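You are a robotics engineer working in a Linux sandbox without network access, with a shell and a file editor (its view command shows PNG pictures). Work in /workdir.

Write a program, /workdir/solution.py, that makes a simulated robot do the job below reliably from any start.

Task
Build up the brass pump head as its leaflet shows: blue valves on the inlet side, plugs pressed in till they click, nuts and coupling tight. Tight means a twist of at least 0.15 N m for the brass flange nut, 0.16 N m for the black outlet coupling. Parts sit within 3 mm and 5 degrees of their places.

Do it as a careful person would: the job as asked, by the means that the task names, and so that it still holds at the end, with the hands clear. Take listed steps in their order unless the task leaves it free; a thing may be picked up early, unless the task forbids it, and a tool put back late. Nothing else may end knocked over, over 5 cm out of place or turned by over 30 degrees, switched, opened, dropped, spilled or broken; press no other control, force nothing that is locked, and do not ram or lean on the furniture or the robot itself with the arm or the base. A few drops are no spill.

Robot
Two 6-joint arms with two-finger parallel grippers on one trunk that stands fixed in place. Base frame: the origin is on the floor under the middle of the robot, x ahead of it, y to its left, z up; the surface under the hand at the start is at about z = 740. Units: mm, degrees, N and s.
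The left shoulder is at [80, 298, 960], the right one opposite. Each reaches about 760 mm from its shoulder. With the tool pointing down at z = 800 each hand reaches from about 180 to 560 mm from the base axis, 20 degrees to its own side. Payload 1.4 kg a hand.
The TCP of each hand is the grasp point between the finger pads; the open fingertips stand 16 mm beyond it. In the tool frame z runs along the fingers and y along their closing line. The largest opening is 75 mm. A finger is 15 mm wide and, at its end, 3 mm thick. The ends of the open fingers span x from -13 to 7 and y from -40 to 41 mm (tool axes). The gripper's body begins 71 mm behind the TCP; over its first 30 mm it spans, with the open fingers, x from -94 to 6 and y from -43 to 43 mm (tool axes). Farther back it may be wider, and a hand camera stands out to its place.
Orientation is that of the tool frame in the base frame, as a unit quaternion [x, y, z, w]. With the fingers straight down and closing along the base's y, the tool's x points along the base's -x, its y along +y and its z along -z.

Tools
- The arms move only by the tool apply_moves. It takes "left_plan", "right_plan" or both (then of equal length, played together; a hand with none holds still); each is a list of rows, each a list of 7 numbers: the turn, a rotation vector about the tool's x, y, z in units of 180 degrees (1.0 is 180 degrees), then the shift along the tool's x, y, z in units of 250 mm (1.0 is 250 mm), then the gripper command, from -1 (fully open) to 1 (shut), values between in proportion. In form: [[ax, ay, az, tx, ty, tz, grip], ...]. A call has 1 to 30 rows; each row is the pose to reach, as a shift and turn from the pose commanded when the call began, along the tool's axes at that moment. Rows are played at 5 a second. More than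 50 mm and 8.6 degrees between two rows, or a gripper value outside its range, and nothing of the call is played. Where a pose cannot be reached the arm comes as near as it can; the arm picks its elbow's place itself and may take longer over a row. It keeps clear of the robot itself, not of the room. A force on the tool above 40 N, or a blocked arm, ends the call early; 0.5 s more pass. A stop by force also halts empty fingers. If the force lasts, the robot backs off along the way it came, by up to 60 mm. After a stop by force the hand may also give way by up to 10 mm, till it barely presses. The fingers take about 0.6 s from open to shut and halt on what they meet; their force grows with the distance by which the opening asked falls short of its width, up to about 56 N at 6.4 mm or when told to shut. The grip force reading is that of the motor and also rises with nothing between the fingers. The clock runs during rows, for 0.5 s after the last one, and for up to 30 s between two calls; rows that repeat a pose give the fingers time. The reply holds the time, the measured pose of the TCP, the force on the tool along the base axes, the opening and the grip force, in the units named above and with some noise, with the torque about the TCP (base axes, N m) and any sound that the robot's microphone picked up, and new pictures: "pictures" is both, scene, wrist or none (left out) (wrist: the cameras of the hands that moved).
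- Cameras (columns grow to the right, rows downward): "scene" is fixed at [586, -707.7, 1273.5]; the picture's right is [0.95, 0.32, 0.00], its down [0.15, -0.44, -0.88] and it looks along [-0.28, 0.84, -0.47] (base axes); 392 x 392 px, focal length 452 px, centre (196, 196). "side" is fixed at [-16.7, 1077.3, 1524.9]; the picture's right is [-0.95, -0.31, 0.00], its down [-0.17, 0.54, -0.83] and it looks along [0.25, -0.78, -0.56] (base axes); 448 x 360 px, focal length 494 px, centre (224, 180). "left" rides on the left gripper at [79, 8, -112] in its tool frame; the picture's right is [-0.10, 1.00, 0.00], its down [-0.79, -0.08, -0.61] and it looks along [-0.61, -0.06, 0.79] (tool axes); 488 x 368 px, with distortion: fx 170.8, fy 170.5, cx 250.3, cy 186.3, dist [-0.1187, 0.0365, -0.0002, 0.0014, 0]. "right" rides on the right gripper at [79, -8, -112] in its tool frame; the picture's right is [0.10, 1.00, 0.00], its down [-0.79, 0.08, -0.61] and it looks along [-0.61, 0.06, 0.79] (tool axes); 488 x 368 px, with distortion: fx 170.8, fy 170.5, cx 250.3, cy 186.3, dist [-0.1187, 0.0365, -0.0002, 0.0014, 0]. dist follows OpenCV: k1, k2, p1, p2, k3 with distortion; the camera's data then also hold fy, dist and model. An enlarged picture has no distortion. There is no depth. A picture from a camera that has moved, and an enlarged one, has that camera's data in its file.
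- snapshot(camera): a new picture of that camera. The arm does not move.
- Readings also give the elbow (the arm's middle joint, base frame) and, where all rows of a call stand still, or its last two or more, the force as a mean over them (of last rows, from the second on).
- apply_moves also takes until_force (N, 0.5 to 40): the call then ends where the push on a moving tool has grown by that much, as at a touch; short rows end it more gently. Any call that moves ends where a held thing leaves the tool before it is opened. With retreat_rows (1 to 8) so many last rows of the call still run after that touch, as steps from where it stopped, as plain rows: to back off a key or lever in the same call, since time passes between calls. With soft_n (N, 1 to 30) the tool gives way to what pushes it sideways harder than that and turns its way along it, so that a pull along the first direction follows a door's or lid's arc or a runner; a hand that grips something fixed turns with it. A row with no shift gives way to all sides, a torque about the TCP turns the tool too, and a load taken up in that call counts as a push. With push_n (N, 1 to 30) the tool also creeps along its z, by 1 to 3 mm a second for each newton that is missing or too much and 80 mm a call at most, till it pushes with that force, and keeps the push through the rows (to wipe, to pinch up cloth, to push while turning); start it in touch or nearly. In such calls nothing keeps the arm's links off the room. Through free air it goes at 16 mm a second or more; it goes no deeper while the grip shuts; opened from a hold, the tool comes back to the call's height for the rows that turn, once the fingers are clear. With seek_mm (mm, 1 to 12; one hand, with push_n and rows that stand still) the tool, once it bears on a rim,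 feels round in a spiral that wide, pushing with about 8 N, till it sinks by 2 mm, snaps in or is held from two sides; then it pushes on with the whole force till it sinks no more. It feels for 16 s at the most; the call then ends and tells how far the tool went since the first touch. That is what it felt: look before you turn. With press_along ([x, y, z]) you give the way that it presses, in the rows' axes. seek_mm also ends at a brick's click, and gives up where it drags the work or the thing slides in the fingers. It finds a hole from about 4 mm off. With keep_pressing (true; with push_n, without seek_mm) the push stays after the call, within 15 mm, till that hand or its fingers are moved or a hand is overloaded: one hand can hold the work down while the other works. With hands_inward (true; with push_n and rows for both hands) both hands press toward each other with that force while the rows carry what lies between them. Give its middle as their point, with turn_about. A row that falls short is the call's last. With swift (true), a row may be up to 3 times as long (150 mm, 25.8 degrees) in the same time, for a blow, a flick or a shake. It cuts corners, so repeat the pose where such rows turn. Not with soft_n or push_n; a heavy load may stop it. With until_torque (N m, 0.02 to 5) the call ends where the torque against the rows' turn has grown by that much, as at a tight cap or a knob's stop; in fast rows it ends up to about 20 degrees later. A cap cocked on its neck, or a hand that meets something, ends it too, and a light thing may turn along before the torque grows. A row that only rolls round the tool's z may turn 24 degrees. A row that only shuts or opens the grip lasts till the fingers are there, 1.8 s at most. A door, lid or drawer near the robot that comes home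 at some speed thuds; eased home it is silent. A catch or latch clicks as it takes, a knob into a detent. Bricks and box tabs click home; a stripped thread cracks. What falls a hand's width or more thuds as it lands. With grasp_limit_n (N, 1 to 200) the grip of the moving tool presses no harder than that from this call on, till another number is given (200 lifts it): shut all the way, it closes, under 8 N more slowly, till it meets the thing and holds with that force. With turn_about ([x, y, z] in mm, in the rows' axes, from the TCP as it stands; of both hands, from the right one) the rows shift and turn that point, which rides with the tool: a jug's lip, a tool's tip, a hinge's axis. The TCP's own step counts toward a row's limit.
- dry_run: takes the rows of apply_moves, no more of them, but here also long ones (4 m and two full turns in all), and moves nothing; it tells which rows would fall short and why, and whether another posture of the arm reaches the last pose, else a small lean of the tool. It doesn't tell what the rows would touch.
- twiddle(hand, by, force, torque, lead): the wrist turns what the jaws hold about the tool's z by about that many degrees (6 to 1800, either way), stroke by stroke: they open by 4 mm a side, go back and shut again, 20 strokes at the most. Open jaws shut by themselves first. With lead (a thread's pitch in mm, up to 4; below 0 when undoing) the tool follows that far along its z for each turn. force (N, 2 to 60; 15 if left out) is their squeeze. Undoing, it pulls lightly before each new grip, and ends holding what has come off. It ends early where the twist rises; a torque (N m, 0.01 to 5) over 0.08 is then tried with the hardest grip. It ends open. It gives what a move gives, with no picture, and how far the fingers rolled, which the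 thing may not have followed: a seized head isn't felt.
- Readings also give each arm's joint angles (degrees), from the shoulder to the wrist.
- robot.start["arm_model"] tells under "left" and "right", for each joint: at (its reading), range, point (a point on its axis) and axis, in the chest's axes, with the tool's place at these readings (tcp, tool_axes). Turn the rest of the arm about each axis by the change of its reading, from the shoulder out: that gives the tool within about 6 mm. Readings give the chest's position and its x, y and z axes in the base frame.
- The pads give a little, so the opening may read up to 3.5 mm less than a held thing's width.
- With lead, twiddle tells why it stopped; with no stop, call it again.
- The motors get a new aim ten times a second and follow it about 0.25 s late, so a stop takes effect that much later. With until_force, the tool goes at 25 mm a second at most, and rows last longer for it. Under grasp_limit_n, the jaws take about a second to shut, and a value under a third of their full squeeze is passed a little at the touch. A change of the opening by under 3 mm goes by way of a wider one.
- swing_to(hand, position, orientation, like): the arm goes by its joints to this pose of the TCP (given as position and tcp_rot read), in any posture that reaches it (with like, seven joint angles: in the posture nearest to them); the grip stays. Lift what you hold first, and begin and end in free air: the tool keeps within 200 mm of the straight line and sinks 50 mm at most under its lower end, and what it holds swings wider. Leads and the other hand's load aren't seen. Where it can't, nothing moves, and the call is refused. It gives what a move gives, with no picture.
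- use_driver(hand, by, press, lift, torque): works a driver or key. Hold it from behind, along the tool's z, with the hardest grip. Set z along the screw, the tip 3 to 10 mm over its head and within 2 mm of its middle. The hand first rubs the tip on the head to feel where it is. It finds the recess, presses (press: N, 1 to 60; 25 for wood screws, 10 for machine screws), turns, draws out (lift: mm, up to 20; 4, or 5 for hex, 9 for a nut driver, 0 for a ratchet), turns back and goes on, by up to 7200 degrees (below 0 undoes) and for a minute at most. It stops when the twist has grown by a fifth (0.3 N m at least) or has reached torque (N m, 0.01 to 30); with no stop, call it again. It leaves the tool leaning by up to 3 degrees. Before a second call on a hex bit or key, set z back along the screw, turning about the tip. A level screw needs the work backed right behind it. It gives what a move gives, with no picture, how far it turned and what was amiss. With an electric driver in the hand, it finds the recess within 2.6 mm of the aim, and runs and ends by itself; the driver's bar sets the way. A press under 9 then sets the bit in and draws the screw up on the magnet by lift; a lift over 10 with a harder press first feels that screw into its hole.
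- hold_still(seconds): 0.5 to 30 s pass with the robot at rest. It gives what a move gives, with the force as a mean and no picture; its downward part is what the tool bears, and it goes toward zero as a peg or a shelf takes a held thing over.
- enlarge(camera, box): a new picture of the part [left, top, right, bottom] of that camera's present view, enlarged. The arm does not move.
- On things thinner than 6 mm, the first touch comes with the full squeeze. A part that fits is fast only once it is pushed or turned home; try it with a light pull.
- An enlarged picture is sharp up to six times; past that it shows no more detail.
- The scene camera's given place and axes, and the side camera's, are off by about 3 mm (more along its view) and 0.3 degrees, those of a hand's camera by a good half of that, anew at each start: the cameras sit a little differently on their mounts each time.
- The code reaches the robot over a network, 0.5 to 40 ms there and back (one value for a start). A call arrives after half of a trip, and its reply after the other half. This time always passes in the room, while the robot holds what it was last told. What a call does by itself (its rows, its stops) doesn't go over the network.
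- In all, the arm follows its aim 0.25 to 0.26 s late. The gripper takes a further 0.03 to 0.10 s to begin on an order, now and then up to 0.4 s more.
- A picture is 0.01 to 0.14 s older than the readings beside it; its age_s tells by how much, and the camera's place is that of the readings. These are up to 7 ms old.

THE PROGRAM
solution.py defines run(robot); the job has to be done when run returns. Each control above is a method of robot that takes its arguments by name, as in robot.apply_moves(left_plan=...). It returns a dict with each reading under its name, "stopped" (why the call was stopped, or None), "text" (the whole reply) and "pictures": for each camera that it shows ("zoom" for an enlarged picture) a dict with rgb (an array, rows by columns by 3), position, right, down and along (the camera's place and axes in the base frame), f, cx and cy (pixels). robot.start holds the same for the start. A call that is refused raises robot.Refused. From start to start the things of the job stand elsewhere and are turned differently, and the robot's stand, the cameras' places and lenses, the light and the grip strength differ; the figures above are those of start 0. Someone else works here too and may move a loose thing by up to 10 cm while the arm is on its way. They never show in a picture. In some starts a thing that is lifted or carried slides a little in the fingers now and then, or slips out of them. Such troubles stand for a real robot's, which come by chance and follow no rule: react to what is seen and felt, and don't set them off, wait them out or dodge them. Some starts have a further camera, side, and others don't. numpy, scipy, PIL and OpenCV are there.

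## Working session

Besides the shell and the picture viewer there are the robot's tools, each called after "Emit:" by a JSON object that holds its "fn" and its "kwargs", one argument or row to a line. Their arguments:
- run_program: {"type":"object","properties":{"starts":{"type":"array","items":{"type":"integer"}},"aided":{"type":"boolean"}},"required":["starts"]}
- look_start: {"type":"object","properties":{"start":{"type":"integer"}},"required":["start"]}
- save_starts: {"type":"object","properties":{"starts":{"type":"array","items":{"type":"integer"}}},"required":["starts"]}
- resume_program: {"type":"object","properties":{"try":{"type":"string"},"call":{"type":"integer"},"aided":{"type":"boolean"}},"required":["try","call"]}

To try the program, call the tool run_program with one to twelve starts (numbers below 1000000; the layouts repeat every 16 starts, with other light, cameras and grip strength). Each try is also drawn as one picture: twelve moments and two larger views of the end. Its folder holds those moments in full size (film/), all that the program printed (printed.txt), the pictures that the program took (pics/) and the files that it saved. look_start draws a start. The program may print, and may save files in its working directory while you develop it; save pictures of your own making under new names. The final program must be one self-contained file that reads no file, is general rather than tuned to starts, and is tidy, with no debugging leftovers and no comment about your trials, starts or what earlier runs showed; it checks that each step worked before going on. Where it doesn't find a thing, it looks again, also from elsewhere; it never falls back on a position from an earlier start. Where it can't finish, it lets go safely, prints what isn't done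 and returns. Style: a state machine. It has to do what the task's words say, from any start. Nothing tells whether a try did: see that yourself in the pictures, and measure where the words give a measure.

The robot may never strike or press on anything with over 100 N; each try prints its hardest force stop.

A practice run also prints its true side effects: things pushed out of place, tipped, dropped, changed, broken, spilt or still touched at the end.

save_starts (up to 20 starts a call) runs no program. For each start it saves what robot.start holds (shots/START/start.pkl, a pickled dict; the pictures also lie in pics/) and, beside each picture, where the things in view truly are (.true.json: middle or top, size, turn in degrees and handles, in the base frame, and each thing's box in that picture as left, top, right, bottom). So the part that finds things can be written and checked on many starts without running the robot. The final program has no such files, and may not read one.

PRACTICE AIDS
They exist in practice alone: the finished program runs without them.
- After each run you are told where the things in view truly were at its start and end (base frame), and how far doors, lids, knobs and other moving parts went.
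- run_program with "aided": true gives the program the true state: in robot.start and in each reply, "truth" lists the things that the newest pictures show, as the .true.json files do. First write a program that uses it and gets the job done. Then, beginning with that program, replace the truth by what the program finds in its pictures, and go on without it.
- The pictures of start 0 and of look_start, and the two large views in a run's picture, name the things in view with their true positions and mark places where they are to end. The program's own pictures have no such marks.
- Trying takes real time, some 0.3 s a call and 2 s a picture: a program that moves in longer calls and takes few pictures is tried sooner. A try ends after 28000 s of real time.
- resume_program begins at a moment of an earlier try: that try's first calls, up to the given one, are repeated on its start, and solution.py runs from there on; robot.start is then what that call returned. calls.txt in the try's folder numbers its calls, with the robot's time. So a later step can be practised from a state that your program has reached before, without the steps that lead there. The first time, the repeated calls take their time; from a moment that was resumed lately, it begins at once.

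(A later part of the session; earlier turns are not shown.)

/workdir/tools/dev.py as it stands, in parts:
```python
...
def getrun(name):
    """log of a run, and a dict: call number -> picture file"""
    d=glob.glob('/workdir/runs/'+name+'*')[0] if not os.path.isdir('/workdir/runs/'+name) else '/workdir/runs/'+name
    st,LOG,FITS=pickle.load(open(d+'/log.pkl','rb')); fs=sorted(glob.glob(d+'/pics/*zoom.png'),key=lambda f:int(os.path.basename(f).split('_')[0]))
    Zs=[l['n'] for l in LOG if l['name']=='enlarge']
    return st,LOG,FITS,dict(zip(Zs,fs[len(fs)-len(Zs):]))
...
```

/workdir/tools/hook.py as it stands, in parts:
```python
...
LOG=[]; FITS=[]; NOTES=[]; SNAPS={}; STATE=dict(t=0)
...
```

```bash
cd /workdir && cat src/e_room.py src/g_bench.py src/h_plan.py
```

```text
# ----------------------------------------------------------------------------------------------
# The robot's own body: its stand as a shape, and an arm as a cloud of balls (x, y, z, radius)
# ----------------------------------------------------------------------------------------------

STAND_FRONT = 163.0
STAND = Shape([box(BLACK, -65, STAND_FRONT, -436, 436, 804, 857), Round(BLACK, 857, 1500, 45)]
              + [Round(BLACK, 857, 1020, 65, at=(60, y)) for y in (-300, 300)])


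def ball_row(a, b, count, radius):
    return np.c_[np.linspace(a, b, count), np.full(count, radius)]


FINGER_BALLS = np.concatenate([
    ball_row((7 - r, r, z), (back + r, r, z), count, r)
    for z, back, r, count in ((14.5, -8, 1.5, 4), (10.5, -12, 1.8, 5), (6, -17, 2.3, 5), (1, -22, 2.7, 5),
                              (-5, -28, 3.2, 6), (-12, -35, 4, 6), (-21, -45, 5.2, 6), (-32, -58, 7, 6),
                              (-45, -74, 9.5, 6), (-62, -96, 11, 6))])
HAND_BALLS = np.concatenate(
    [ball_row((-8, y, -85), (-80, y, -85), 4, 15) for y in (-29, 0, 29)]
    + [ball_row((-44, 0, -115), (-44, 0, -180), 3, 34), ball_row((0, 0, -122), (66, 0, -126), 5, 10),
       ball_row((88, -6, -126), (88, 6, -126), 2, 15)])
NO_LOAD = np.zeros((0, 4))


def hand_balls(width):
    return np.concatenate([(FINGER_BALLS + [0, width / 2, 0, 0]) * [1, side, 1, 1] for side in (-1, 1)] + [HAND_BALLS])


def arm_balls(arm, q, width, load=NO_LOAD):
    """Centres for each of a stack of postures, and radii; load has more balls in the tool's frame."""
    hand = np.r_[hand_balls(width), load]
    _, axes, points = arm.chain.frames(q)
    links = np.concatenate([np.linspace(points[:, ELBOW], points[:, PITCH], 6, axis=1),
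                            (points[:, SIDE] - 52 * axes[:, SIDE])[:, None]], 1)
    return np.concatenate([arm.calibration.pose(q) @ hand[:, :3], links], 1), np.r_[hand[:, 3], [42] * 7]


def allowed(arm, q, width):
    """Which postures the robot lets its hand take so near the stand; it goes by its readings."""
    hand = hand_balls(width)
    return STAND.gaps(arm.chain.pose(q) @ hand[:, :3], hand[:, 3] * np.where(hand[:, 3] < 12, 1.55, 1)).min(1) > 3.5
# ----------------------------------------------------------------------------------------------
# The bench: the head as built so far, the loose parts, and a map of where the mat is clear
# ----------------------------------------------------------------------------------------------

CELL = 2.0
LIKELY = 0.56    # the score from which a part is believed in


def level_grid(xs, ys, z):
    return np.stack(np.meshgrid(xs, ys, z), -1)[:, :, 0]


GRID = level_grid(np.arange(-400, 400, CELL), np.arange(-500, 500, CELL), 0.0)


def morph(mask, operation, radius):
    disc = cv2.getStructuringElement(cv2.MORPH_ELLIPSE, (2 * round(radius / CELL) + 1,) * 2)
    return cv2.morphologyEx(mask.astype(np.uint8), operation, disc) > 0


def signed_distance(mask):
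    outside, inside = (cv2.distanceTransform(m.astype(np.uint8), cv2.DIST_L2, 5) for m in (~mask, mask))
    return CELL * np.clip(outside - inside, -500, 500)


def find_head(robot, camera):
    """The head's pose from the brass that a camera sees; None if it doesn't show there."""
    lens = robot.snapshot(camera=camera)["pictures"][camera]
    view = View(robot.enlarge(camera=camera, box=[0, 0, *lens["rgb"].shape[1::-1]])["pictures"]["zoom"])
    cells = level_grid(np.arange(200, 800, 4.0), np.arange(-500, 500, 4.0), MAT_Z + 40)
    row, column, shown = view.index(view.pixels(view.pose.inv @ cells))
    brass = cv2.GaussianBlur(view.stuff[row, column, BRASS] * shown, (0, 0), 12, borderType=cv2.BORDER_CONSTANT)
    for _ in range(3):
        peak = cells.reshape(-1, 3)[brass.argmax()]
        brass[norm(cells - peak, axis=2) < 120] = 0
        frame = picture_box(lens, camera_pose(lens).inv @ ball(peak, 190))
        if frame is None:
            continue
        view = View(robot.enlarge(camera=camera, box=frame)["pictures"]["zoom"])
        guesses = (Pose(peak - 40 * Z) @ spin(Z, yaw * DEG) for yaw in range(0, 360, 40))
        fit = max((fit_shape(view, HEAD, *view.expect(guess, spread([20, 20, 0.1], [0.05, 0.05, 15])))
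                   for guess in guesses), key=lambda f: f.support)
        if fit.support > 0.62:
            head = view.pose @ fit.pose
            return Pose([*head.p[:2], MAT_Z]) @ spin(Z, head.yaw)
    return None


class Bench:
    def __init__(self, head):
        self.head, self.built, self.parts, self.failed_grips = head, HEAD, [], []
        self.clear = (head @ GRID)[..., 0] < STAND_FRONT + 20
        self.to_low = self.to_tall = signed_distance(np.zeros_like(self.clear))

    def seat(self, kind, place):
        return self.head @ Pose([*place, kind.seat])

    def build_in(self, kind, place):
        self.built = Shape(self.built.solids + [s.moved(np.r_[place, kind.seat]) for s in kind.shape.solids])

    def things(self, but=None):
        return [(STAND, Pose()), (self.built, self.head)] + [(p.kind.shape, p.pose) for p in self.parts if p is not but]

    def sight(self, arm, view):
        """Calibrates the arm on the head as its picture shows it; tells whether that worked."""
        if view is None:
            return False
        fit = fit_shape(view, self.built, *view.expect(self.head, spread(0.05, 0.02)))
        if fit.support < 0.52 or fit.count < 150:
            return False
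        arm.learn(view, fit, self.head)
        return True

    def close_view(self, arm, point, radius):
        """An enlarged picture round a point, without what the robot's own stand hides."""
        view = arm.look(ball(point, radius), 60)
        if view is not None:
            ahead = [(x, point[1] + y, 857) for x in (STAND_FRONT - 60, STAND_FRONT) for y in range(-200, 201, 20)]
            ahead = view.pose.inv @ np.array(ahead)
            ahead = ahead[unit(ahead)[:, 2] > 0.2]
            if len(ahead) > 2:
                view.hide(ahead, 0.0)
        return view

    def inspect(self, arm, point, heading, kinds, expected=False):
        """Looks closely at a point and notes the part that lies there, if any."""
        view = self.close_view(arm, point, 115 if COVERS in kinds else 42)
        part = view and identify(view, point, heading, kinds)
        if not part or part.score < LIKELY - 0.1 * (expected and norm(part.middle - point) < 8):
            return None
        self.parts = [other for other in self.parts if norm(other.middle - part.middle) > 16] + [part]
        return part

    def _covered(self, view, things):
        """The cells that these things hide in a picture."""
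        mask, eye = np.zeros(GRID.shape[:2], np.uint8), self.head.inv @ view.pose.p
        for shape, pose in things:
            for solid in shape.solids:
                corners = self.head.inv @ pose @ solid.corners
                if corners[:, 2].max() < eye[2] - 10:
                    cells = (eye + (corners - eye) * eye[2] / (eye[2] - corners[:, 2:]) - GRID[0, 0]) / CELL
                    cv2.fillConvexPoly(mask, cv2.convexHull(np.rint(cells[:, :2]).astype(np.int32)), 1)
        return morph(mask, cv2.MORPH_DILATE, 4)

    def _gone(self, view, part):
        points, stuff = probes(view, part.kind.shape, view.pose.inv @ part.pose, 200)
        row, column, shown = view.index(view.pixels(view.pose.inv @ part.pose @ points[(stuff != MAT) & (stuff != ANY)]))
        return (view.stuff[row, column, MAT] * shown).sum() > 0.6 * len(shown)

    def scan(self, arm, centre, radius):
        """Brings the parts and the map up to date round a point."""
        view = self.close_view(arm, centre, radius)
        if view is None:
            return
        self.parts = [p for p in self.parts if norm(p.middle - centre) > radius or not self._gone(view, p)]
        cells = self.head @ GRID
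        row, column, shown = view.index(view.pixels(view.pose.inv @ cells))
        stuff = view.stuff[row, column]
        mat = shown & (stuff[..., MAT] > 0.5)
        odd = shown & ~mat & ~self._covered(view, self.things())
        odd &= ~morph(morph(odd, cv2.MORPH_ERODE, 35), cv2.MORPH_DILATE, 39) & (stuff[..., WOOD] < 0.5)
        count, labels = cv2.connectedComponents(morph(odd, cv2.MORPH_OPEN, 4).astype(np.uint8))
        for blob in (labels == k for k in range(1, count)):
            middle, size, angle = cv2.minAreaRect(cells[blob][:, :2].astype(np.float32))
            point = view.on_level(view.pixels(view.pose.inv @ np.r_[middle, MAT_Z]), MAT_Z + 11)
            look = stuff[blob].mean(0)
            kinds = [k for k in KINDS if (k is COVERS) == (max(size) > 110) and look[list(k.stuffs)].sum() > 0.15]
            if kinds and blob.sum() > 24 and norm(point - centre) < radius:
                self.inspect(arm, point, (angle + 90 * (size[0] > size[1])) * DEG, kinds)
        self.clear &= ~morph(shown & (stuff[..., WOOD] > 0.5), cv2.MORPH_OPEN, 2)
        self.clear |= mat | self._covered(view, self.things()[1:])
        self._chart()

    def _chart(self):
        """Whatever isn't clear is taken for low clutter, or for a tall, sloping thing where it is wide."""
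        tall = morph(morph(~self.clear, cv2.MORPH_OPEN, 35), cv2.MORPH_DILATE, 16) & ~self.clear
        self.to_tall = signed_distance(morph(tall, cv2.MORPH_CLOSE, 25))
        self.to_low = signed_distance(morph(~self.clear, cv2.MORPH_OPEN, 2))

    def clutter(self, points):
        """How far the low and the tall clutter are from points, seen from above."""
        at = np.rint((self.head.inv @ points - GRID[0, 0])[..., 1::-1] / CELL).astype(int)
        at = tuple(np.moveaxis(np.clip(at, 0, np.array(GRID.shape[:2]) - 1), -1, 0))
        return self.to_low[at], self.to_tall[at]

    def gaps(self, centres, radii, but=None):
        """How far each ball of a stack of clouds is from known things, from clutter and from the mat."""
        known = np.min([shape.gaps(pose.inv @ centres, radii) for shape, pose in self.things(but)], 0)
        height = centres[..., 2] - MAT_Z
        low, tall = self.clutter(centres)
        clutter = np.minimum(np.maximum(low, height - 14), np.maximum(0.85 * tall + 0.53 * height, height - 170))
        return known, np.minimum(clutter - radii, FAR), height - radii

    def room(self, points, but=None):
        """How far points are from anything on the mat, seen from above."""
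        low, tall = self.clutter(points)
        level = (points * (X + Y) + (MAT_Z + 8) * Z).reshape(-1, 1, 3)
        known = np.min([shape.gaps(pose.inv @ level, np.array([FAR])) for shape, pose in self.things(but)[1:]], 0) + FAR
        return np.minimum(np.minimum(low, tall - 30), known.reshape(low.shape))

    def free_spots(self, radius):
        """Points of the mat with nothing within this radius."""
        spots = (self.head @ GRID[::12, ::12]).reshape(-1, 3)
        return spots[(self.room(spots) > radius) & (spots[:, 0] > STAND_FRONT + 80)]
# ----------------------------------------------------------------------------------------------
# Planning: poses of the tool are tried by the hundred, and rated for reach and room
# ----------------------------------------------------------------------------------------------

PAD = Pose((0, 0, TIP - 5))    # the point between the fingertips that is put on a part
HOVER = 45.0
LEANS = np.array([-36, -24, -12, 0, 10, 20, 30, 40, 50]) * DEG
HEEL = np.array([-7, 0, TIP])    # the back corner of the fingertips
ARCHES = [size * DEG * np.array(arch) for size in (0, 3, 6, 10, 15, 20, 27, 35)
          for arch in ((0, -1, 0, 1, 0, 0), (0, -0.6, -0.8, 1.1, 0, 0), (0, 0.2, -1.5, 0.8, 0, 0))][2:]


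def tool_turn(heading, lean, side=0.0):
    """The fingers point down, but for a lean towards the heading and one across it."""
    return spin(Z, heading) @ spin(X, side + 0 * lean) @ spin(Y, math.pi - lean)


def dip(lean):
    """How far the fingertips reach below the pad's point."""
    return 7 * abs(np.sin(lean)) + 5 * np.cos(lean)


def upright_grip(kind, heading, lean):
    """The tool's pose on an upright part, counted from the middle of its base."""
    return Pose((kind.tip + dip(lean)) * Z) @ tool_turn(heading, lean) @ PAD.inv


def grips(part):
    """Poses in which the tool can take a part, with a cost for each."""
    kind = part.kind
    if kind is COVERS:
        heading, lean, side, along = combinations(part.heading + np.array([-90, 90]) * DEG, LEANS[1:-1],
                                                  np.array([0, -7, 7, -14, 14, -20, 20]) * DEG, (0, -22, 22))
        turned, pads = tool_turn(heading, lean, side), part.pose @ (kind.shape.middle + np.outer(along, Y))
        closing = turned.R[:, :, 1]
        askew = np.arcsin(abs(closing @ part.pose.up))
        sunk = np.minimum(pads[:, 2] - MAT_Z - 0.8 - dip(lean) - 25 * abs(np.sin(side)), 5)
        bite = dip(lean) + 4 + sunk - 15 * np.sin(askew)
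        cost = 3 * lean ** 2 + 8 * askew + abs(along) / 15 + np.maximum(7 - bite, 0)
        tools = Pose(pads - sunk[:, None] * (Z - closing * closing[:, 2:])) @ turned @ PAD.inv
        return tools, np.where((bite > 2.5) & (askew < 24 * DEG), cost, np.inf)
    sides = 2 if part.lying else kind.sides
    heading, lean = combinations(part.heading * (sides != ROUND) + np.arange(sides) * 2 * math.pi / sides, LEANS)
    if part.lying:
        point = part.pose @ (Z * min(kind.tip + 7, kind.shape.height - 4))
        height = np.maximum(point[2], MAT_Z + 2 + dip(lean))
    else:
        point = part.middle
        height = point[2] - kind.shape.middle[2] + dip(lean) + (kind.tip if part.upright else max(3, kind.shape.height - 17))
    return Pose(point * (X + Y) + np.outer(height, Z)) @ tool_turn(heading, lean) @ PAD.inv, abs(lean)


def slides(kind, held):
    """Where a part may have got to between the fingers: guesses, each with its covariance."""
    if kind is not COVERS:
        return [(held, spread_about(held, PAD, [3, 0.6, 3], [0.7, 6, 0.7]))]
    pivot = Pose(held @ kind.shape.middle, held.R)
    guesses = [pivot @ spin(axis, angle * DEG) @ pivot.inv @ held for axis, angle in ((X, 0), (X, -12), (X, 12), (Y, -24), (Y, 24))]
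    return [(guess, spread_about(guess, pivot, [0.8, 4, 4], [4, 4, 1.2])) for guess in guesses]


def way_off(tools):
    """How fingers leave what is between them: along their pads, upwards, and outwards near the stand."""
    way = Z + np.multiply.outer(np.clip((STAND_FRONT + 50 - tools.p[..., 0]) / 55, 0, 1), X)
    return way - tools.R[..., 1] * (way * tools.R[..., 1]).sum(-1, keepdims=True)


def posture_cost(q):
    """Grows towards the ends of the joints' ranges, and above all as the arm comes straight."""
    cost = (2 * np.exp(-slack(q).clip(0) / (6 * DEG)) + 3 * np.exp((35 * DEG - q[..., ELBOW]) / (12 * DEG))
            + q[..., SIDE] ** 2)
    return np.where((slack(q) > 2.5 * DEG) & (q[..., ELBOW] > 33 * DEG), cost, np.inf)


def rate(bench, arm, tools, opening, rises, but=None, way=Z):
    """The cost of each pose in a stack, also when it is raised along way; inf where it can't be had."""
    q = np.array([arm.calibration.joints(tools.shifted(rise * way)) for rise in rises])
    cost = posture_cost(q).max(0)
    for level in q:
        k = np.flatnonzero(np.isfinite(cost))
        if len(k):
            centres, radii = arm_balls(arm, level[k], opening)
            known, clutter, mat = bench.gaps(centres, radii, but)
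            clutter += 12 * (but is not None and but.kind is COVERS)    # its rack may be touched
            nearest = np.minimum(np.minimum(known, clutter).clip(-5), np.where(radii > 4, mat, FAR).clip(0))
            cost[k] += (np.sqrt(radii) * np.exp(-nearest / (2 + radii / 8))).sum(1) / 3
            cost[k[(np.minimum(known, mat) < 0.3 + radii / 8).any(1) | ~allowed(arm, level[k], opening)]] = np.inf
    return cost


def best_landing(bench, arm, kind, tools, rise, extra=0.0):
    """Of these poses for letting go of a part, the best and its cost."""
    cost = rate(bench, arm, tools, kind.width + 10, (0, rise / 2, rise)) + extra
    cost += 0.2 * abs(arm.calibration.joints(tools)[:, ROLL]) + 0.5 * (math.pi - tools.tilt)
    return tools[cost.argmin()], cost.min()


def best_seating(bench, arm, kind, held, place):
    """The tool's best pose with a held part at its seat, and the cost."""
    sides = 2 if kind is COVERS else ROUND
    tools = bench.seat(kind, place) @ spin(Z, np.arange(sides) * 2 * math.pi / sides) @ held.inv
    deepest = kind.seat if kind is PLUGS else kind.entered
    tool, cost = best_landing(bench, arm, kind, tools.shifted((deepest - kind.seat) * Z), kind.rim - deepest + 35)
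    return tool.shifted((kind.seat - deepest) * Z), cost


def best_set_down(bench, arm, kind, held):
    """The tool's best pose for standing a held part on the mat, or else for laying it there, and the cost."""
    spots = bench.free_spots(kind.widest / 2 + 28)
    if not len(spots):
        return None, math.inf
    handy = abs(norm((spots - arm.chain.foot)[:, :2], axis=1) - 330) + 0.5 * norm(spots - bench.head.p, axis=1)
    spot, heading, tilt, off = combinations(np.argsort(handy)[:40 if kind is COVERS else 12:2], np.arange(0, 360, 30) * DEG,
                                            np.array([0] if kind is COVERS else [0, -90, 90]) * DEG,
                                            np.array([0] if kind is COVERS else [0, -7, 7]) * DEG)
    turned = tool_turn(heading, math.atan2(-held.up[0], -held.up[2]) + tilt + off)
    fingertips = np.concatenate(gripper_pieces(kind.width)[:2]) + 2 * Z
    lowest = (turned @ np.r_[held @ kind.shape.corners, fingertips])[..., 2].min(1)
    tools = turned.shifted(spots[spot] - (turned @ held @ kind.shape.middle) * (X + Y) - np.outer(lowest, Z))
    top_outwards = ((turned @ held).up * unit(spots[spot] - arm.chain.foot)).sum(1)
    roomy = bench.room(tools @ kind.load(held)[:, :3]).min(1) > kind.widest / 2 + 10
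    return best_landing(bench, arm, kind, tools, HOVER,
                        np.where(roomy, 20 * abs(off) + (tilt != 0) * (40 + 3 * top_outwards), np.inf))


@dataclass
class Plan:
    arm: Arm
    part: Part
    tool: Pose
    opening: float
    cost: float
    track: np.ndarray = None    # where a dragged part is led, counted from where it is met

    @property
    def hover(self):
        return self.tool.shifted(HOVER * way_off(self.tool))


def plan_pick(bench, arms, part, onward, spurned):
    """The best way to take a part, or None.

    onward(arm, held) is the cost of what follows; poses like the spurned ones are avoided.
    """
    opening, plans = max(part.kind.width, part.kind.widest - 4) + 13, []
    tools, own_cost = grips(part)
    for tool in spurned:
        own_cost = own_cost + 5 * (norm(tools.twist_to(tool) * np.repeat([1, 1 / DEG], 3), axis=1) < 18)
    for arm in arms:
        cost = own_cost + rate(bench, arm, tools, opening, (0, 15, HOVER), part, way_off(tools))
        cost += 0.5 * np.sqrt(abs(arm.calibration.joints(tools.shifted(HOVER * Z)) - arm.q).max(1))
        tried = set()
        for k in np.argsort(cost)[:np.isfinite(cost).sum()]:
            held = tools[k].inv @ part.pose
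            hold = tuple(np.round(held.up, 1))
            if hold not in tried and len(tried) < 50 and all(cost[k] + 2 < plan.cost for plan in plans):
                tried.add(hold)
                plans.append(Plan(arm, part, tools[k], opening, cost[k] + onward(arm, held)))
    return cheapest(plans)


def cheapest(plans):
    return min((plan for plan in plans if math.isfinite(plan.cost)), key=lambda plan: plan.cost, default=None)


def trail(track, axis):
    """Points along a cover, for each point of a track along which it is dragged by one hole."""
    tail, points = track[0] - 112 * axis, []
    for hole in track:
        axis = unit(hole - tail)
        tail = hole - 112 * axis
        points.append(hole - np.outer(np.linspace(0, 2 * STUD_Y, 9), axis))
    return np.array(points)


def plan_drag(bench, arms, part):
    """How a fingertip in one of its holes can drag a cover to where it can be taken; or None."""
    share, plans = np.linspace(0, 1, 13), []
    for end, ahead, aside in zip(*combinations((-1, 1), (70, 120, 170), (-75, -40, 0, 40, 75))):
        axis, hole = unit(end * part.pose.R[:, 1] * (X + Y)), part.pose @ (0, end * STUD_Y, 8)
        track = np.outer(share, ahead * axis) + np.outer(share ** 3, aside * np.cross(Z, axis))
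        swept = trail(hole + track, axis)
        tight = (bench.room(swept, part) - 16).clip(-20, 0)
        before, after = np.maximum(STAND_FRONT + 58 - swept[[0, -1], 4, 0], 0)
        cost = ahead / 100 - tight.mean() * 4 - tight[-1].sum() / 3 + after / 3 + 20 * (after > before)
        for arm, heading in zip(*combinations(arms, np.array([-90, -30, 0, 30, 90]) * DEG)) if cost < 45 else ():
            tool = Pose(hole) @ tool_turn(heading, -22 * DEG) @ Pose(-HEEL)
            reach = rate(bench, arm, tool.shifted(track), 0, (0, HOVER), part, way_off(tool)).max()
            plans.append(Plan(arm, part, tool, 0, cost + reach / 2 + heading ** 2, track))
    return cheapest(plans)


@dataclass
class Strokes:
    """How a part is screwed on: with this lean, from the first heading clockwise to the last."""
    arm: Arm
    kind: Kind
    lean: float
    first: float
    last: float
    cost: float

    def heading(self, tool):
        middle = (self.first + self.last) / 2
        return middle + wrap(math.atan2(-tool.R[0, 1], tool.R[1, 1]) - middle)

    def start(self, part):
        """The heading near the first at which the pads meet the part's flats."""
        return self.first + 8 * DEG - (self.first + 8 * DEG - part.yaw) % (2 * math.pi / self.kind.sides)

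    def tool(self, part, heading):
        return upright_grip(self.kind, heading, self.lean).shifted(part.p + 0.5 * Z)


def plan_strokes(bench, arms, kind, place):
    """The best strokes on a part at its place, or None."""
    base, plans = bench.seat(kind, place).p, []
    for arm in arms:
        headings = math.atan2(*(base - arm.chain.foot)[1::-1]) + np.arange(130, -131, -5) * DEG
        for lean in LEANS[LEANS >= 0]:
            tools = upright_grip(kind, headings, lean).shifted(base)
            cost = rate(bench, arm, tools, kind.widest + 9, (0, kind.entered - kind.seat, 30))
            for length in (6, 12, 18, 24, 36) if kind.sides == ROUND else (12, 24, 36):
                spans = np.lib.stride_tricks.sliding_window_view(cost, length + 1).mean(1)
                k = spans.argmin()
                plans.append(Strokes(arm, kind, lean, headings[k], headings[k + length],
                                     spans[k] + 2 * lean + 40 / length + 0.3 * arm.resting))
    return cheapest(plans)


def lookout(bench, arm, point):
    """The cost and the posture of looking down on a point of the mat from well above all things."""
    heading, lean, out = combinations(np.arange(-90, 91, 15) * DEG, np.arange(-10, 51, 10) * DEG, (0, 40, 80))
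    outward = math.atan2(*(point - arm.chain.foot)[1::-1])
    tools = (Pose(point + np.outer(out, X)) @ tool_turn(outward + heading, lean)
             @ Pose(np.outer(-215 / np.cos(lean), Z) - 20 * X))
    behind = point - 35 * X
    cost = (rate(bench, arm, tools, OPEN, (0,)) / 4 + abs(lean) + 0.2 * abs(heading) + out / 100
            + 2 * np.isfinite(STAND.cast(behind, unit(tools @ arm.mount.p - behind))[0]))
    return cost.min() + norm(point - arm.chain.foot) / 2000, arm.calibration.joints(tools[cost.argmin()])


def travel(bench, arm, goal, load=NO_LOAD):
    """Goes to a posture over the lowest arch that keeps clear."""
    share = np.linspace(0, 1, 41)[:, None]
    direct = arm.q + (goal - arm.q) * share ** 2 * (3 - 2 * share)
    best, least = None, -6.0
    for arch in ARCHES:
        path = np.clip(direct + arch * np.sin(math.pi * share).clip(0) ** 0.7, LOWEST + 2 * DEG, HIGHEST - 2 * DEG)
        gaps = np.min(bench.gaps(*arm_balls(arm, path, max(arm.width, arm.opening), load)), 0)
        spare = (gaps - np.minimum(np.minimum(gaps[0] + 80 * share, gaps[-1] + 80 - 80 * share) - 4, 16)).min()
        spare -= 4 * (not allowed(arm, path[3:-3], max(arm.width, arm.opening)).all())
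        if spare > least:
            best, least = path, spare
        if spare >= 0:
            break
    if best is None:
        raise Mishap(f"the {arm.side} arm finds no clear way")
    arm.follow(best, rest=1)
```

```bash
cd /workdir && cat tools/dev.py && cat tools/build.py && ls exp tools runs | head -120 && cat exp/hook.py 2>/dev/null || cat tools/hook.py
```

```text
import sys,glob,os,time
sys.path.insert(0,'/workdir/tools')
from io_ import *
for _f in sorted(glob.glob('/workdir/src/[a-y]_*.py')): exec(compile(open(_f).read(),_f,'exec'))
def draw(view,items,im=None,scale=1):
    im=view.rgb.astype(np.uint8).copy() if im is None else im
    if scale!=1: im=cv2.resize(im,None,fx=scale,fy=scale,interpolation=cv2.INTER_CUBIC)
    for shape,pose,col in items:
        pts,pix,n,s=visible_edges(view,shape,pose)
        for p,nn in zip(pix,n):
            t=np.array([nn[1],-nn[0]])*.7
            a=((p-t+.5)*scale-.5)*16;b=((p+t+.5)*scale-.5)*16
            cv2.line(im,(int(a[0]),int(a[1])),(int(b[0]),int(b[1])),col,1,cv2.LINE_AA,4)
    return im
def label(im,t,y=12):
    cv2.putText(im,t,(2,y),0,.42,(0,0,0),3);cv2.putText(im,t,(2,y),0,.42,(255,255,0),1); return im
PAL=np.array([[0,110,0],[70,110,160],[220,170,0],[255,0,0],[0,0,255],[0,0,0],[200,200,200],[150,70,30],[0,0,0]],np.float32)
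def stuffim(view):
    s=view.stuff.copy(); s[...,STEEL]-=s[...,BLACK]*.7
    im=np.clip(s@PAL,0,255); im[view.hidden>0]=im[view.hidden>0]*.5+[60,0,60]; return im.astype(np.uint8)
def twdeg(t): return np.r_[t[:3],np.degrees(t[3:])]
def oldrun(d):
    """pictures of exp runs matched with their log entries"""
    st,LOG=pickle.load(open(d+'/log.pkl','rb')); fs=sorted(glob.glob(d+'/pics/*zoom.png')); out=[]; last=st; hist=[]
    for l in LOG:
        if 'left_position' in l['rep']: last=l['rep']; hist.append(l)
        if l['name']=='enlarge': out.append(dict(file=fs[len(out)],cam=l['kw']['camera'],rep=last,move=hist[-1] if hist else None))
    return st,out
def getrun(name):
    """log of a run, and a dict: call number -> picture file"""
    d=glob.glob('/workdir/runs/'+name+'*')[0] if not os.path.isdir('/workdir/runs/'+name) else '/workdir/runs/'+name
    st,LOG,FITS=pickle.load(open(d+'/log.pkl','rb')); fs=sorted(glob.glob(d+'/pics/*zoom.png'),key=lambda f:int(os.path.basename(f).split('_')[0]))
    Zs=[l['n'] for l in LOG if l['name']=='enlarge']
    return st,LOG,FITS,dict(zip(Zs,fs[len(fs)-len(Zs):]))
def truth(s):
    T=json.load(open(glob.glob(f'/workdir/shots/{s%16}/pics/*scene.true.json')[0])); return T if isinstance(T,list) else T['things']
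def note(*a): pass

class Fake:
    class Refused(Exception): pass
    def __init__(s,st): s.start=dict(st,pictures={c:dict(p,rgb=np.zeros(p['rgb'],np.uint8)) for c,p in st['pictures'].items()})
def getjob(name,call=None):
    """a Job restored from the snapshot at (or last before) a call"""
    if 'Job' not in globals(): exec(compile(open('/workdir/src/z_main.py').read(),'/workdir/src/z_main.py','exec'),globals())
    st,SN=pickle.load(open('/workdir/runs/'+name+'/snaps.pkl','rb')); S=SN[min(SN) if call is None else max(k for k in SN if k<=call)]
    j=Job(Fake(st)); b=j.bench=Bench(Pose(*S['head'])); b.parts=[Part(KINDS[k],Pose(p,R),s) for k,p,R,s in S['parts']]
    b.clear=np.unpackbits(S['clear']).reshape(b.clear.shape)>0; b._chart(); left=[(KINDS[k],p) for k,p in S['steps']]
    if len(left)>10 or call:
        for s in j.steps[:[(s.kind,s.place) for s in j.steps].index(left[0])]: b.build_in(s.kind,s.place)
    j.steps=[Step(*s) for s in left]; j.arm=j.arms[S['arm']]
    for a,d in zip(j.arms,S['arms']):
        a.q,a.aim,a.opening,a.width=d['q'],d['aim'],d['opening'],d['width']; c=a.calibration; c.state,c.covariance,c.seen_at=d['state'],d['cov'],d['seen']
    return j
exec(compile(open('/workdir/src/z_main.py').read(),'/workdir/src/z_main.py','exec'))
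np.set_printoptions(precision=2,suppress=True,linewidth=200)
def getview(r,n,w=75):
    st,LOG,FITS,F=getrun(r); l=LOG[n-1]; v=View(dict(l['rep']['pictures']['zoom'],rgb=np.array(Image.open(F[n]).convert('RGB'))),Pose(*l['cam'][:2]),l['cam'][2])
    m=Pose((79,8 if l['kw']['camera']=='left' else -8,-112),turn(rotvec(np.array([[-.1,1,0],[-.79,-.08,-.61],[-.61,-.06,.79]] if l['kw']['camera']=='left' else [[.1,1,0],[-.79,.08,-.61],[-.61,.06,.79]]).T)))
    for g in gripper_pieces(w): v.hide(m.inv@g,2.)
    v.mount=m
    return v
def mapim(j):
    b=j.bench; im=np.zeros(b.clear.shape+(3,),np.uint8); im[b.clear]=(0,110,0); im[b.to_low<0]=(150,150,150); im[b.to_tall<0]=(200,60,60)
    for sh,p in b.things()[1:]:
        for s in sh.solids: cv2.polylines(im,[cv2.convexHull(np.rint((b.head.inv@p@s.corners-GRID[0,0])[:,:2]/CELL).astype(np.int32))],True,(255,255,0))
    return np.ascontiguousarray(im[::-1])
"""python3 tools/build.py [final] [exp/foo.py] [RUN:CALL to resume from a snapshot]  -> solution.py   (final strips note()/peek() statements)"""
import sys,glob,pickle,zlib,base64,ast
args=sys.argv[1:]; final='final' in args
files=sorted(glob.glob('/workdir/src/[a-z]_*.py'))+[a for a in args if a.endswith('.py')]
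text='\n\n\n'.join(open(f).read().strip('\n') for f in files)+'\n'
if final:
    drop=set()
    for n in ast.walk(ast.parse(text)):
        if isinstance(n,ast.Expr) and isinstance(n.value,ast.Call) and getattr(n.value.func,'id','') in('note','peek'): drop|=set(range(n.lineno,n.end_lineno+1))
    text=''.join(l for k,l in enumerate(text.splitlines(True),1) if k not in drop)
else:
    res='None'
    for a in args:
        if ':' in a:
            r,c=a.split(':'); st,S=pickle.load(open(glob.glob(f'/workdir/runs/{r}*')[0]+'/snaps.pkl','rb'))
            res='pickle.loads(zlib.decompress(base64.b64decode(%r)))'%base64.b64encode(zlib.compress(pickle.dumps(dict(S[int(c)],start=st))))
    text+='\n\n'+open('/workdir/tools/hook.py').read()+'RESUME='+res+'\n'
open('/workdir/solution.py','w').write(text); compile(text,'solution.py','exec'); print('built',args,text.count('\n'))
exp:
D2.pkl
D8.pkl
base.py
heads.pkl
kin.py
mov.py
x0.py
x1.py
x2.py
x3.py
x4.py
x5.py
x6.py
x7.py

runs:
002_start0
003_start2
004_start2
005_start2
006_start0
006_start1
006_start10
006_start12
006_start14
006_start3
006_start7
006_start8
007_start2
008_start2
008_start4
009_start2
010_start2
011_start2
012_start16
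012_start17
012_start24
012_start25
012_start28
012_start30
013_start28
014_start19
014_start22
014_start27
015_start18
015_start19
015_start22
015_start23
015_start27
016_start28
017_start32
017_start33
017_start40
017_start41
017_start42
017_start44
017_start45
017_start46
017_start47
018_start48
018_start49
018_start51
018_start55
018_start56
018_start57
018_start58
018_start60
018_start61
018_start62
018_start63
019_start64
019_start65
019_start66
019_start67
019_start71
019_start72
019_start73
019_start74
019_start76
019_start77
019_start78
019_start79

tools:
ba.py
build.py
covtest.py
d8.py
dev.py
hook.py
idtest.py
io_.py
mont.py
parts.py
pick.py
show.py
sub.py
# ---- development hook (not in the final program)
import pickle, time, traceback, base64, zlib
np.set_printoptions(precision=2, suppress=True, linewidth=200)
LOG=[]; FITS=[]; NOTES=[]; SNAPS={}; STATE=dict(t=0)
def note(*a):
    NOTES.append(f"[{len(LOG)} {STATE['t']:.0f}s] "+' '.join(f'{x:.2f}' if isinstance(x,(float,np.floating)) else ' '.join(str(x).split()).replace('[ ','[').replace(' ]',']') if isinstance(x,np.ndarray) else str(x) for x in a))
def twdeg(t): return np.r_[t[:3],np.degrees(t[3:])]
def peek(robot,c,r=45,cam='scene'):
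    lens=robot.start['pictures'].get(cam); b=lens and picture_box(lens,camera_pose(lens).inv@ball(c,r))
    return b and robot.enlarge(camera=cam,box=b)['pictures']['zoom']
class Rec:
    def __init__(s, robot):
        s.r=robot; s.start=robot.start; s.Refused=robot.Refused
        if RESUME:
            pics={c:dict(p,rgb=np.zeros(p['rgb'],np.uint8)) for c,p in RESUME['start']['pictures'].items()}
            s.start={**RESUME['start'],**{k:v for k,v in robot.start.items() if k!='arm_model'},'pictures':pics}
    def __getattr__(s, name):
        def f(**kw):
            t0=time.time()
            try: rep=getattr(s.r,name)(**kw)
            except s.Refused as e: note('   >> refused',name,e); raise
            d={k:v for k,v in rep.items() if k!='pictures'}; STATE['t']=rep.get('t',STATE['t'])
            d['pictures']={c:{a:b for a,b in p.items() if a!='rgb'} for c,p in rep.get('pictures',{}).items()}
            LOG.append(dict(n=len(LOG)+1,name=name,kw=kw,rep=d,dt=time.time()-t0))
            extra=[l for l in rep['text'].split('\n') if not l.startswith(('t:','left_','right_','chest','left joints allow','right joints allow'))]
            if extra and name not in('enlarge','snapshot','dry_run'): note('   >>',name,' | '.join(extra))
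            return rep
        return f
_View_init=View.__init__
def _vi(s,*a,**k): _View_init(s,*a,**k); s.n=len(LOG); LOG[-1]['cam']=(s.pose.p,s.pose.R,s.doubt)
View.__init__=_vi
_fit_edges=fit_edges
def fit_edges(view,shape,start,prior,covariance,*a,**k):
    f=_fit_edges(view,shape,start,prior,covariance,*a,**k)
    name=next((n for n,v in globals().items() if v is shape),'HEAD')
    old=[i for i in range(max(0,len(FITS)-8),len(FITS)) if FITS[i]['n']==view.n and FITS[i]['name']==name]
    if old and FITS[old[0]]['support']>=f.support: return f
    if old: FITS.pop(old[0])
    FITS.append(dict(n=view.n,name=name,pix=visible_edges(view,shape,f.pose)[1].astype(np.float32),support=f.support,count=f.count,pose=(f.pose.p,f.pose.R),prior=(prior.p,prior.R),cov=covariance,cam=(view.pose.p,view.pose.R),hidden=cv2.imencode('.png',view.hidden)[1]))
    return f
def _wrap(owner,name,after):
    old=getattr(owner,name) if owner else globals()[name]
    def new(*a,**k): r=old(*a,**k); after(r,*a); return r
    setattr(owner,name,new) if owner else globals().__setitem__(name,new)
_wrap(None,'identify',lambda p,v,pt,h,ks:note('  identify',p.kind.name,p.score,p.middle.round(1),'tilt',round(p.pose.tilt/DEG),'heading',round(p.heading/DEG)) if p.score>.45 and (STATE.get('state')!='survey' or p.score<.66 and p.score>.5 or p.pose.tilt>.03 and p.score>.5) else 0)
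_wrap(None,'plan_pick',lambda p,*a:note('  plan',*((p.arm.side,p.cost,np.degrees(p.arm.calibration.joints(p.tool)).round(),'lean',round(180-p.tool.tilt/DEG)) if p else (None,))))
_wrap(None,'plan_drag',lambda p,*a:note('  dragplan',*((p.arm.side,p.cost,np.degrees(p.arm.calibration.joints(p.tool)).round(),p.tool@HEEL,p.track[-1]) if p else (None,))))
_learn=Arm.learn
def _l(s,v,f,pl):
    t=s.tool; _learn(s,v,f,pl)
    if norm(s.tool.p-t.p)>1.2 and STATE.get('state')!='survey' or f.support<.6: note('  sight',f.support,f.count,s.tool.p-t.p)
Arm.learn=_l
def _snap(j):
    b=j.bench
    SNAPS[len(LOG)]=dict(head=(b.head.p,b.head.R),parts=[(KINDS.index(p.kind),p.pose.p,p.pose.R,p.score) for p in b.parts],clear=np.packbits(b.clear),steps=[(KINDS.index(s.kind),s.place) for s in j.steps],arm=j.arms.index(j.arm),
        arms=[dict(q=a.q,aim=a.aim,opening=a.opening,width=a.width,state=a.calibration.state.copy(),cov=a.calibration.covariance.copy(),seen=a.calibration.seen_at) for a in j.arms],state=STATE['state'])
def _restore(j):
    S=RESUME; b=j.bench=Bench(Pose(*S['head'])); b.parts=[Part(KINDS[k],Pose(p,R),s) for k,p,R,s in S['parts']]
    b.clear=np.unpackbits(S['clear']).reshape(b.clear.shape)>0; b._chart(); left=[(KINDS[k],p) for k,p in S['steps']]
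    for st in j.steps:
        if (st.kind,st.place) not in left: b.build_in(st.kind,st.place)
    j.steps=[Step(*s) for s in left]; j.arm=j.arms[S['arm']]
    for a,d in zip(j.arms,S['arms']):
        a.q,a.aim,a.opening,a.width=d['q'],d['aim'],d['opening'],d['width']; c=a.calibration; c.state,c.covariance,c.seen_at=d['state'],d['cov'],d['seen']
    return State[S['state'].upper()]
def _state(name):
    old=getattr(Job,name)
    def new(j):
        if name=='find_head' and RESUME: return _restore(j)
        STATE['state']=name; STATE['job']=j
        if name in('choose','grasp','drag','recover','engage') and j.bench: _snap(j)
        if STATE['t']>globals().get("CAP",2900) and name!='finish': note('TIME CAP'); return State.FINISH
        if name not in('screw','regrip','align','insert','release','check'): note(name.upper(),*((j.kind.name,j.step.place) if name=='choose' and j.steps else ()))
        try: r=old(j)
        except (Mishap,j.robot.Refused) as e: note('MISHAP',e); raise
        if name=='survey': note('  parts',[sum(p.kind is k for p in j.bench.parts) for k in KINDS],j.bench.head.p)
        return r
    setattr(Job,name,new)
for _s in State: _state(_s.name.lower())
_run=run
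def run(robot):
    robot=Rec(robot); t0=time.time(); c0=time.process_time()
    try: _run(robot)
    except BaseException: print(traceback.format_exc()[-1200:]); note(traceback.format_exc())
    finally:
        st={k:v for k,v in robot.start.items() if k!='pictures'}; st['pictures']={c:dict(p,rgb=np.shape(p['rgb'])) for c,p in robot.start['pictures'].items()}
        pickle.dump((st,LOG,FITS),open('log.pkl','wb')); pickle.dump((st,SNAPS),open('snaps.pkl','wb')); open('notes.txt','w').write('\n'.join(NOTES)+'\n')
        print(f"calls {len(LOG)} sim {STATE['t']:.0f} real {time.time()-t0:.0f} cpu {time.process_time()-c0:.0f}")
```

```bash
cd /workdir && cat exp/x7.py; sed -n 120,196p src/b_shapes.py
```

```text
CAP=680
COVERS.seat=56
def _init(j,robot,_old=Job.__init__):
    _old(j,robot)
    j.steps=[s for s in j.steps if s.kind in (COVERS,COUPLINGS) or s.kind is NUTS and s.place==STUDS[int(robot.start['left_position'][0]*10)%4]]
Job.__init__=_init
def _choose(j,_old=Job.choose):
    if j.steps: return _old(j)
    j.steps=[Step(COUPLINGS,OUTLET,j.bench.seat(COUPLINGS,OUTLET))]; arm=j.arm; S=j.plan; pv=j.seat.p
    arm.opening=52; t=S.tool(j.step.pose,S.first-20*DEG); j.arm.follow(arm.calibration.joints(S.tool(j.step.pose.shifted(35*Z),np.linspace(S.heading(arm.tool),S.first-20*DEG,12)))); arm.glide(t,.15,rest=1); arm.grip(0); t0=arm.tool
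    for a in list(-np.arange(1,7,.5))+list(range(-4,24,2))+[27,30,34,38]:
        arm.play([arm.calibration.joints(turned_about(t0,pv,a*DEG))+BALANCE]*2); note('TW',a,(S.heading(t0)-S.heading(arm.tool))/DEG,arm.width,arm.torque,arm.heard)
        if 'crack' in arm.heard: break
    arm.play([arm.q+BALANCE]); j.steps=[]; return State.FINISH
Job.choose=_choose

    def gaps(self, centres, radii):
        """How far each ball of a stack of clouds is from the shape, up to FAR."""
        clouds = len(centres)
        centres, radii = centres.reshape(-1, 3), np.tile(radii, clouds)
        gaps = np.full(len(centres), FAR)
        near = np.flatnonzero(box_distance(centres, self.corners) < radii + FAR)
        for solid in self.solids if len(near) else ():
            k = near[box_distance(centres[near], solid.corners) < radii[near] + gaps[near]]
            beyond = centres[k] @ solid.normals.T - solid.offsets
            aside, over = beyond[:, :-2].max(1), beyond[:, -2:].max(1)
            distance = np.where((aside > 0) & (over > 0), np.hypot(aside, over), np.maximum(aside, over))
            gaps[k] = np.minimum(gaps[k], distance - radii[k])
        return gaps.reshape(clouds, -1)


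def box_distance(points, corners):
    beyond = np.maximum(corners.min(0) - points, points - corners.max(0))
    return np.maximum(np.maximum(beyond[:, 0], beyond[:, 1]), beyond[:, 2])


# The head's frame lies on the mat under the middle of the six ports, with x from the inlet row to
# the outlet row and the threaded outlet towards -y.
ROW_X, PORT_Y, STUD_Y = 27.0, 43.0, 76.0
PORTS = [(x, y) for x in (-ROW_X, ROW_X) for y in (-PORT_Y, 0.0, PORT_Y)]
STUDS = [(x, y) for x in (-ROW_X, ROW_X) for y in (-STUD_Y, STUD_Y)]
OUTLET = (0.0, -128.0)
PORT_TOP, STUD_TOP, OUTLET_TOP = 56.0, 89.0, 76.0
HEAD = Shape(
    [box(PLATE, -71.7, 71.7, -159.7, 121.7, 1, 7.5),
     box(BRASS, -47.1, 47.1, -91.5, 91.5, 10.5, 32.2, lines="tb"),
     box(BRASS, -16.5, 16.5, -144.5, -91.5, 10.5, 38.5, lines="tb"),
     box(ANY, -13, 13, 91.5, 116, 7.5, 36, lines=""),
     Round(BRASS, 38.5, 52.1, 15, at=OUTLET, lines="ts"),
     Round(BRASS, 52.1, 75.3, 11.8, at=OUTLET, lines="ts", holes=[(*OUTLET, 8.2)])]
    + [box(ANY, x - 3, x + 3, -64, 64, 12, 34, lines="") for x in (-45, 45)]
    + [Round(BRASS, 32.2, 47, 20.5, 17.4, at=at, lines="") for at in PORTS]
    + [Round(BRASS, 47, 55.3, 16.4, at=at, lines="ts", holes=[(*at, 11.4)]) for at in PORTS]
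    + [Round(BRASS, 32.2, 48.1, 9.9, at=at, lines="ts") for at in STUDS]
    + [Round(STEEL, 48.1, 88.3, 3.75, at=at, lines="ts") for at in STUDS]
    + [box(BLACK, x - 11, x + 11, y - 8, y + 8, 7.5, 17, lines="") for x in (-56, 56) for y in (-75, 75)]
    + [Round(STEEL, 17, 20.75, 5.6, at=(x, y), lines="t") for x in (-59, 59) for y in (-75, 75)]
    + [Round(STEEL, 7.5, 12.3, 5.6, at=(x, y), lines="t") for x in (-61, 61) for y in (-149, 111)])


def valve_shape(colour):
    return Shape([Round(ANY, 0, 2.6, 11, lines=""), Round(BLACK, 2.6, 4.9, 11, lines="tb"),
                  Round(ANY, 4.9, 6.2, 11, lines=""), Round(colour, 6.2, 10, 11),
                  Round(colour, 10, 29.3, 7, lines="ts")])


BLUE_VALVE, RED_VALVE = valve_shape(BLUE), valve_shape(RED)
PLUG = Shape([Round(ANY, 0, 2.4, 11, lines="b"), Round(BLACK, 2.4, 4.7, 11, lines="tb"),
              Round(ANY, 4.7, 8, 11, lines=""), Round(ANY, 8, 19, 14, lines="bs"),
              Round(STEEL, 19, 19.6, 14, lines="t")])
NUT = Shape([Round(BRASS, 0.2, 1.8, 11.5, lines="tb"), Prism(BRASS, 1.8, 12.5, ring(6) * 11, lines="s"),
             Round(BRASS, 12.5, 14, 9.5, lines="t", holes=[(0, 0, 4.2)])])
JETTER = Shape([Round(BRASS, 0, 4, 4.5, 7.9, lines="b"), Round(ANY, 4, 7, 7.9, lines=""),
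                Round(BRASS, 7, 8.8, 7.9, lines="t"), Round(BRASS, 8.8, 13, 6.3, lines=""),
                Round(BRASS, 13, 25, 7.9, lines="ts"),
                Round(BRASS, 25, 26, 7.9, 6.7, lines="", holes=[(0, 0, 3.2)])])
COUPLING = Shape([Round(BLACK, 0, 26, 18.2), Round(BRASS, 26, 33, 8, lines=""),
                  Round(ANY, 33, 49, 5.8, lines="ts"),
                  Round(STEEL, 49, 50, 5.8, 5, lines="", holes=[(0, 0, 2.7)])])
COVER = Shape([box(BLACK, -15, 15, -90, 90, 0, 8, holes=[(0, y, 5) for y in (-STUD_Y, STUD_Y)])])

# One finger in the tool's frame as two convex pieces; y counts outwards from its pad.
TIP = 16.0
FINGER = [np.array([(x, y, z) for z, x0, x1, thick in levels for x in (x0, x1) for y in (0, thick)], float)
          for levels in ([(TIP, -7, 7, 3), (-14, -36, 7, 8)],
                         [(-14, -36, 7, 8), (-55, -85, 8, 22), (-72, -96, 8, 24)])]
PALM = np.array([(x, y, z) for x in (-96, 8) for y in (-46, 46) for z in (-62, -200)], float)


def gripper_pieces(width):
    """Corners of the gripper's convex pieces in the tool's frame."""
    return [(piece + Y * width / 2) * [1, side, 1] for piece in FINGER for side in (-1, 1)] + [PALM]
```

```bash
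cd /workdir && cp -r src /tmp/src_v4 && cat > /tmp/w1.py <<'E'
from dev import *
def gw(rgb):
    r,g,b=np.moveaxis(np.log(cv2.GaussianBlur(np.asarray(rgb,np.float32),(0,0),1.0)+8),2,0)
    return g-(r+b)/2,(r-b)/2,g
def mode(rgb):
    green,warm,g=gw(rgb)
    H,xe,ye=np.histogram2d(green.ravel(),warm.ravel(),[np.arange(0.05,0.25,.005),np.arange(-.3,.3,.005)])
    H=cv2.GaussianBlur(H,(0,0),2); i,j=np.unravel_index(H.argmax(),H.shape)
    m=(abs(green-xe[i])<.03)&(abs(warm-ye[j])<.03)
    return xe[i],ye[j],np.exp(np.median(g[m])),m.mean()
seen=set(); R=[]
for d in sorted(glob.glob('runs/01[2-9]*'),reverse=True):
    s=d.split('start')[1]
    if s in seen: continue
    seen.add(s)
    try: st,LOG,FITS,F=getrun(os.path.basename(d))
    except Exception as e: print(d,e); continue
    out=[]
    for cam in ('scene','side','left','right'):
        ns=[n for n in F if LOG[n-1]['kw']['camera']==cam][:4] if cam in('left','right') else [n for n in F if LOG[n-1]['kw']['camera']==cam][1:2]
        if ns:
            M=np.array([mode(np.array(Image.open(F[n]).convert('RGB'))) for n in ns]); m=M[M[:,3].argmax()]
            out.append(f'{cam[:2]} {m[0]:.2f} {m[1]:+.2f} {m[2]:3.0f}'); R.append((cam,*m))
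    print(s,' | '.join(out))
E
./py /tmp/w1.py
```

```text
79 sc 0.14 -0.05 116 | le 0.13 +0.03 128 | ri 0.14 +0.02 110
78 sc 0.13 -0.03 124 | le 0.12 -0.02  96 | ri 0.13 -0.01 109
77 sc 0.13 -0.00 105 | le 0.14 -0.04 119 | ri 0.13 -0.01 106
76 sc 0.12 -0.05 106 | le 0.10 -0.02 137 | ri 0.11 -0.03  99
74 sc 0.12 +0.02 113 | le 0.12 -0.00 117 | ri 0.14 +0.04 106
73 sc 0.13 +0.02 103 | le 0.12 +0.00  94 | ri 0.14 -0.02 110
72 sc 0.11 +0.03 111 | le 0.12 +0.02 135 | ri 0.12 -0.01 123
71 sc 0.14 +0.02 107 | le 0.13 +0.03 115 | ri 0.09 +0.12  93
67 sc 0.13 +0.00 115 | le 0.13 +0.00 132 | ri 0.12 +0.04 119
66 sc 0.10 +0.02 126 | le 0.11 +0.02 124 | ri 0.11 -0.01 110
65 sc 0.12 -0.00 124 | le 0.12 +0.00 131 | ri 0.14 -0.06 127
64 sc 0.12 +0.02 108 | le 0.12 +0.00 118 | ri 0.12 +0.02 120
63 sc 0.14 +0.00 115 | le 0.14 +0.05 124 | ri 0.15 +0.04 127
62 sc 0.14 +0.01 113 | le 0.12 -0.01 113 | ri 0.11 +0.02 106
61 sc 0.13 +0.02  99 | le 0.13 +0.03 105 | ri 0.11 +0.08  99
60 sc 0.12 +0.03 112 | le 0.14 +0.01 132 | ri 0.13 +0.03 120
58 sc 0.15 -0.05 118 | le 0.12 -0.02 159 | ri 0.12 +0.01 131
57 sc 0.10 -0.03 120 | le 0.11 -0.04 107 | ri 0.11 -0.03 117
56 sc 0.15 -0.07  94 | le 0.13 -0.02 108 | ri 0.14 -0.03 116
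55 sc 0.13 -0.02 101 | le 0.13 +0.01 101 | ri 0.12 -0.02 104
51 sc 0.15 +0.01 107 | le 0.14 +0.03 112 | ri 0.14 +0.03 106
49 sc 0.13 -0.01 112 | le 0.13 +0.02 123 | ri 0.13 +0.02 103
48 sc 0.12 -0.00 113 | le 0.12 +0.01 101 | ri 0.13 -0.07 118
47 sc 0.13 +0.02 129 | le 0.13 -0.00 131 | ri 0.13 +0.02 131
46 sc 0.13 -0.04 130 | le 0.12 -0.01 134 | ri 0.12 -0.06 120
45 sc 0.13 -0.01 108 | le 0.13 -0.01 132 | ri 0.13 -0.01 105
44 sc 0.14 -0.03 113 | le 0.16 -0.01 145 | ri 0.14 -0.01 123
42 sc 0.14 +0.02 102 | le 0.13 -0.01 115 | ri 0.13 +0.03  85
41 sc 0.13 -0.01 110 | le 0.12 -0.03  93 | ri 0.13 -0.01 112
40 sc 0.15 -0.03 135 | le 0.14 +0.01 128 | ri 0.13 +0.04 118
33 sc 0.15 +0.04 109 | le 0.14 +0.06 126 | ri 0.13 +0.02 109
32 sc 0.13 -0.02 122 | le 0.11 +0.04 111 | ri 0.11 -0.01 102
28 
27 sc 0.13 +0.00 111 | le 0.12 +0.00 123 | ri 0.14 -0.01 108
23 sc 0.12 -0.07 115 | le 0.10 -0.04 116 | ri 0.11 -0.01  95
22 sc 0.12 -0.00 113 | le 0.12 -0.00 119 | ri 0.13 -0.02 104
19 sc 0.14 +0.01 104 | le 0.14 -0.02 104 | ri 0.14 -0.00 111
18 sc 0.13 +0.01 120 | le 0.13 +0.01 112 | ri 0.13 +0.03  99
30 le 0.13 -0.08 133 | ri 0.12 -0.04 125
25 le 0.11 -0.01 100 | ri 0.13 -0.01  95
24 le 0.13 -0.02 130 | ri 0.15 +0.00 107
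17 le 0.09 +0.03 117 | ri 0.11 -0.02 109
16 le 0.12 -0.02 111 | ri 0.12 -0.02 111
```

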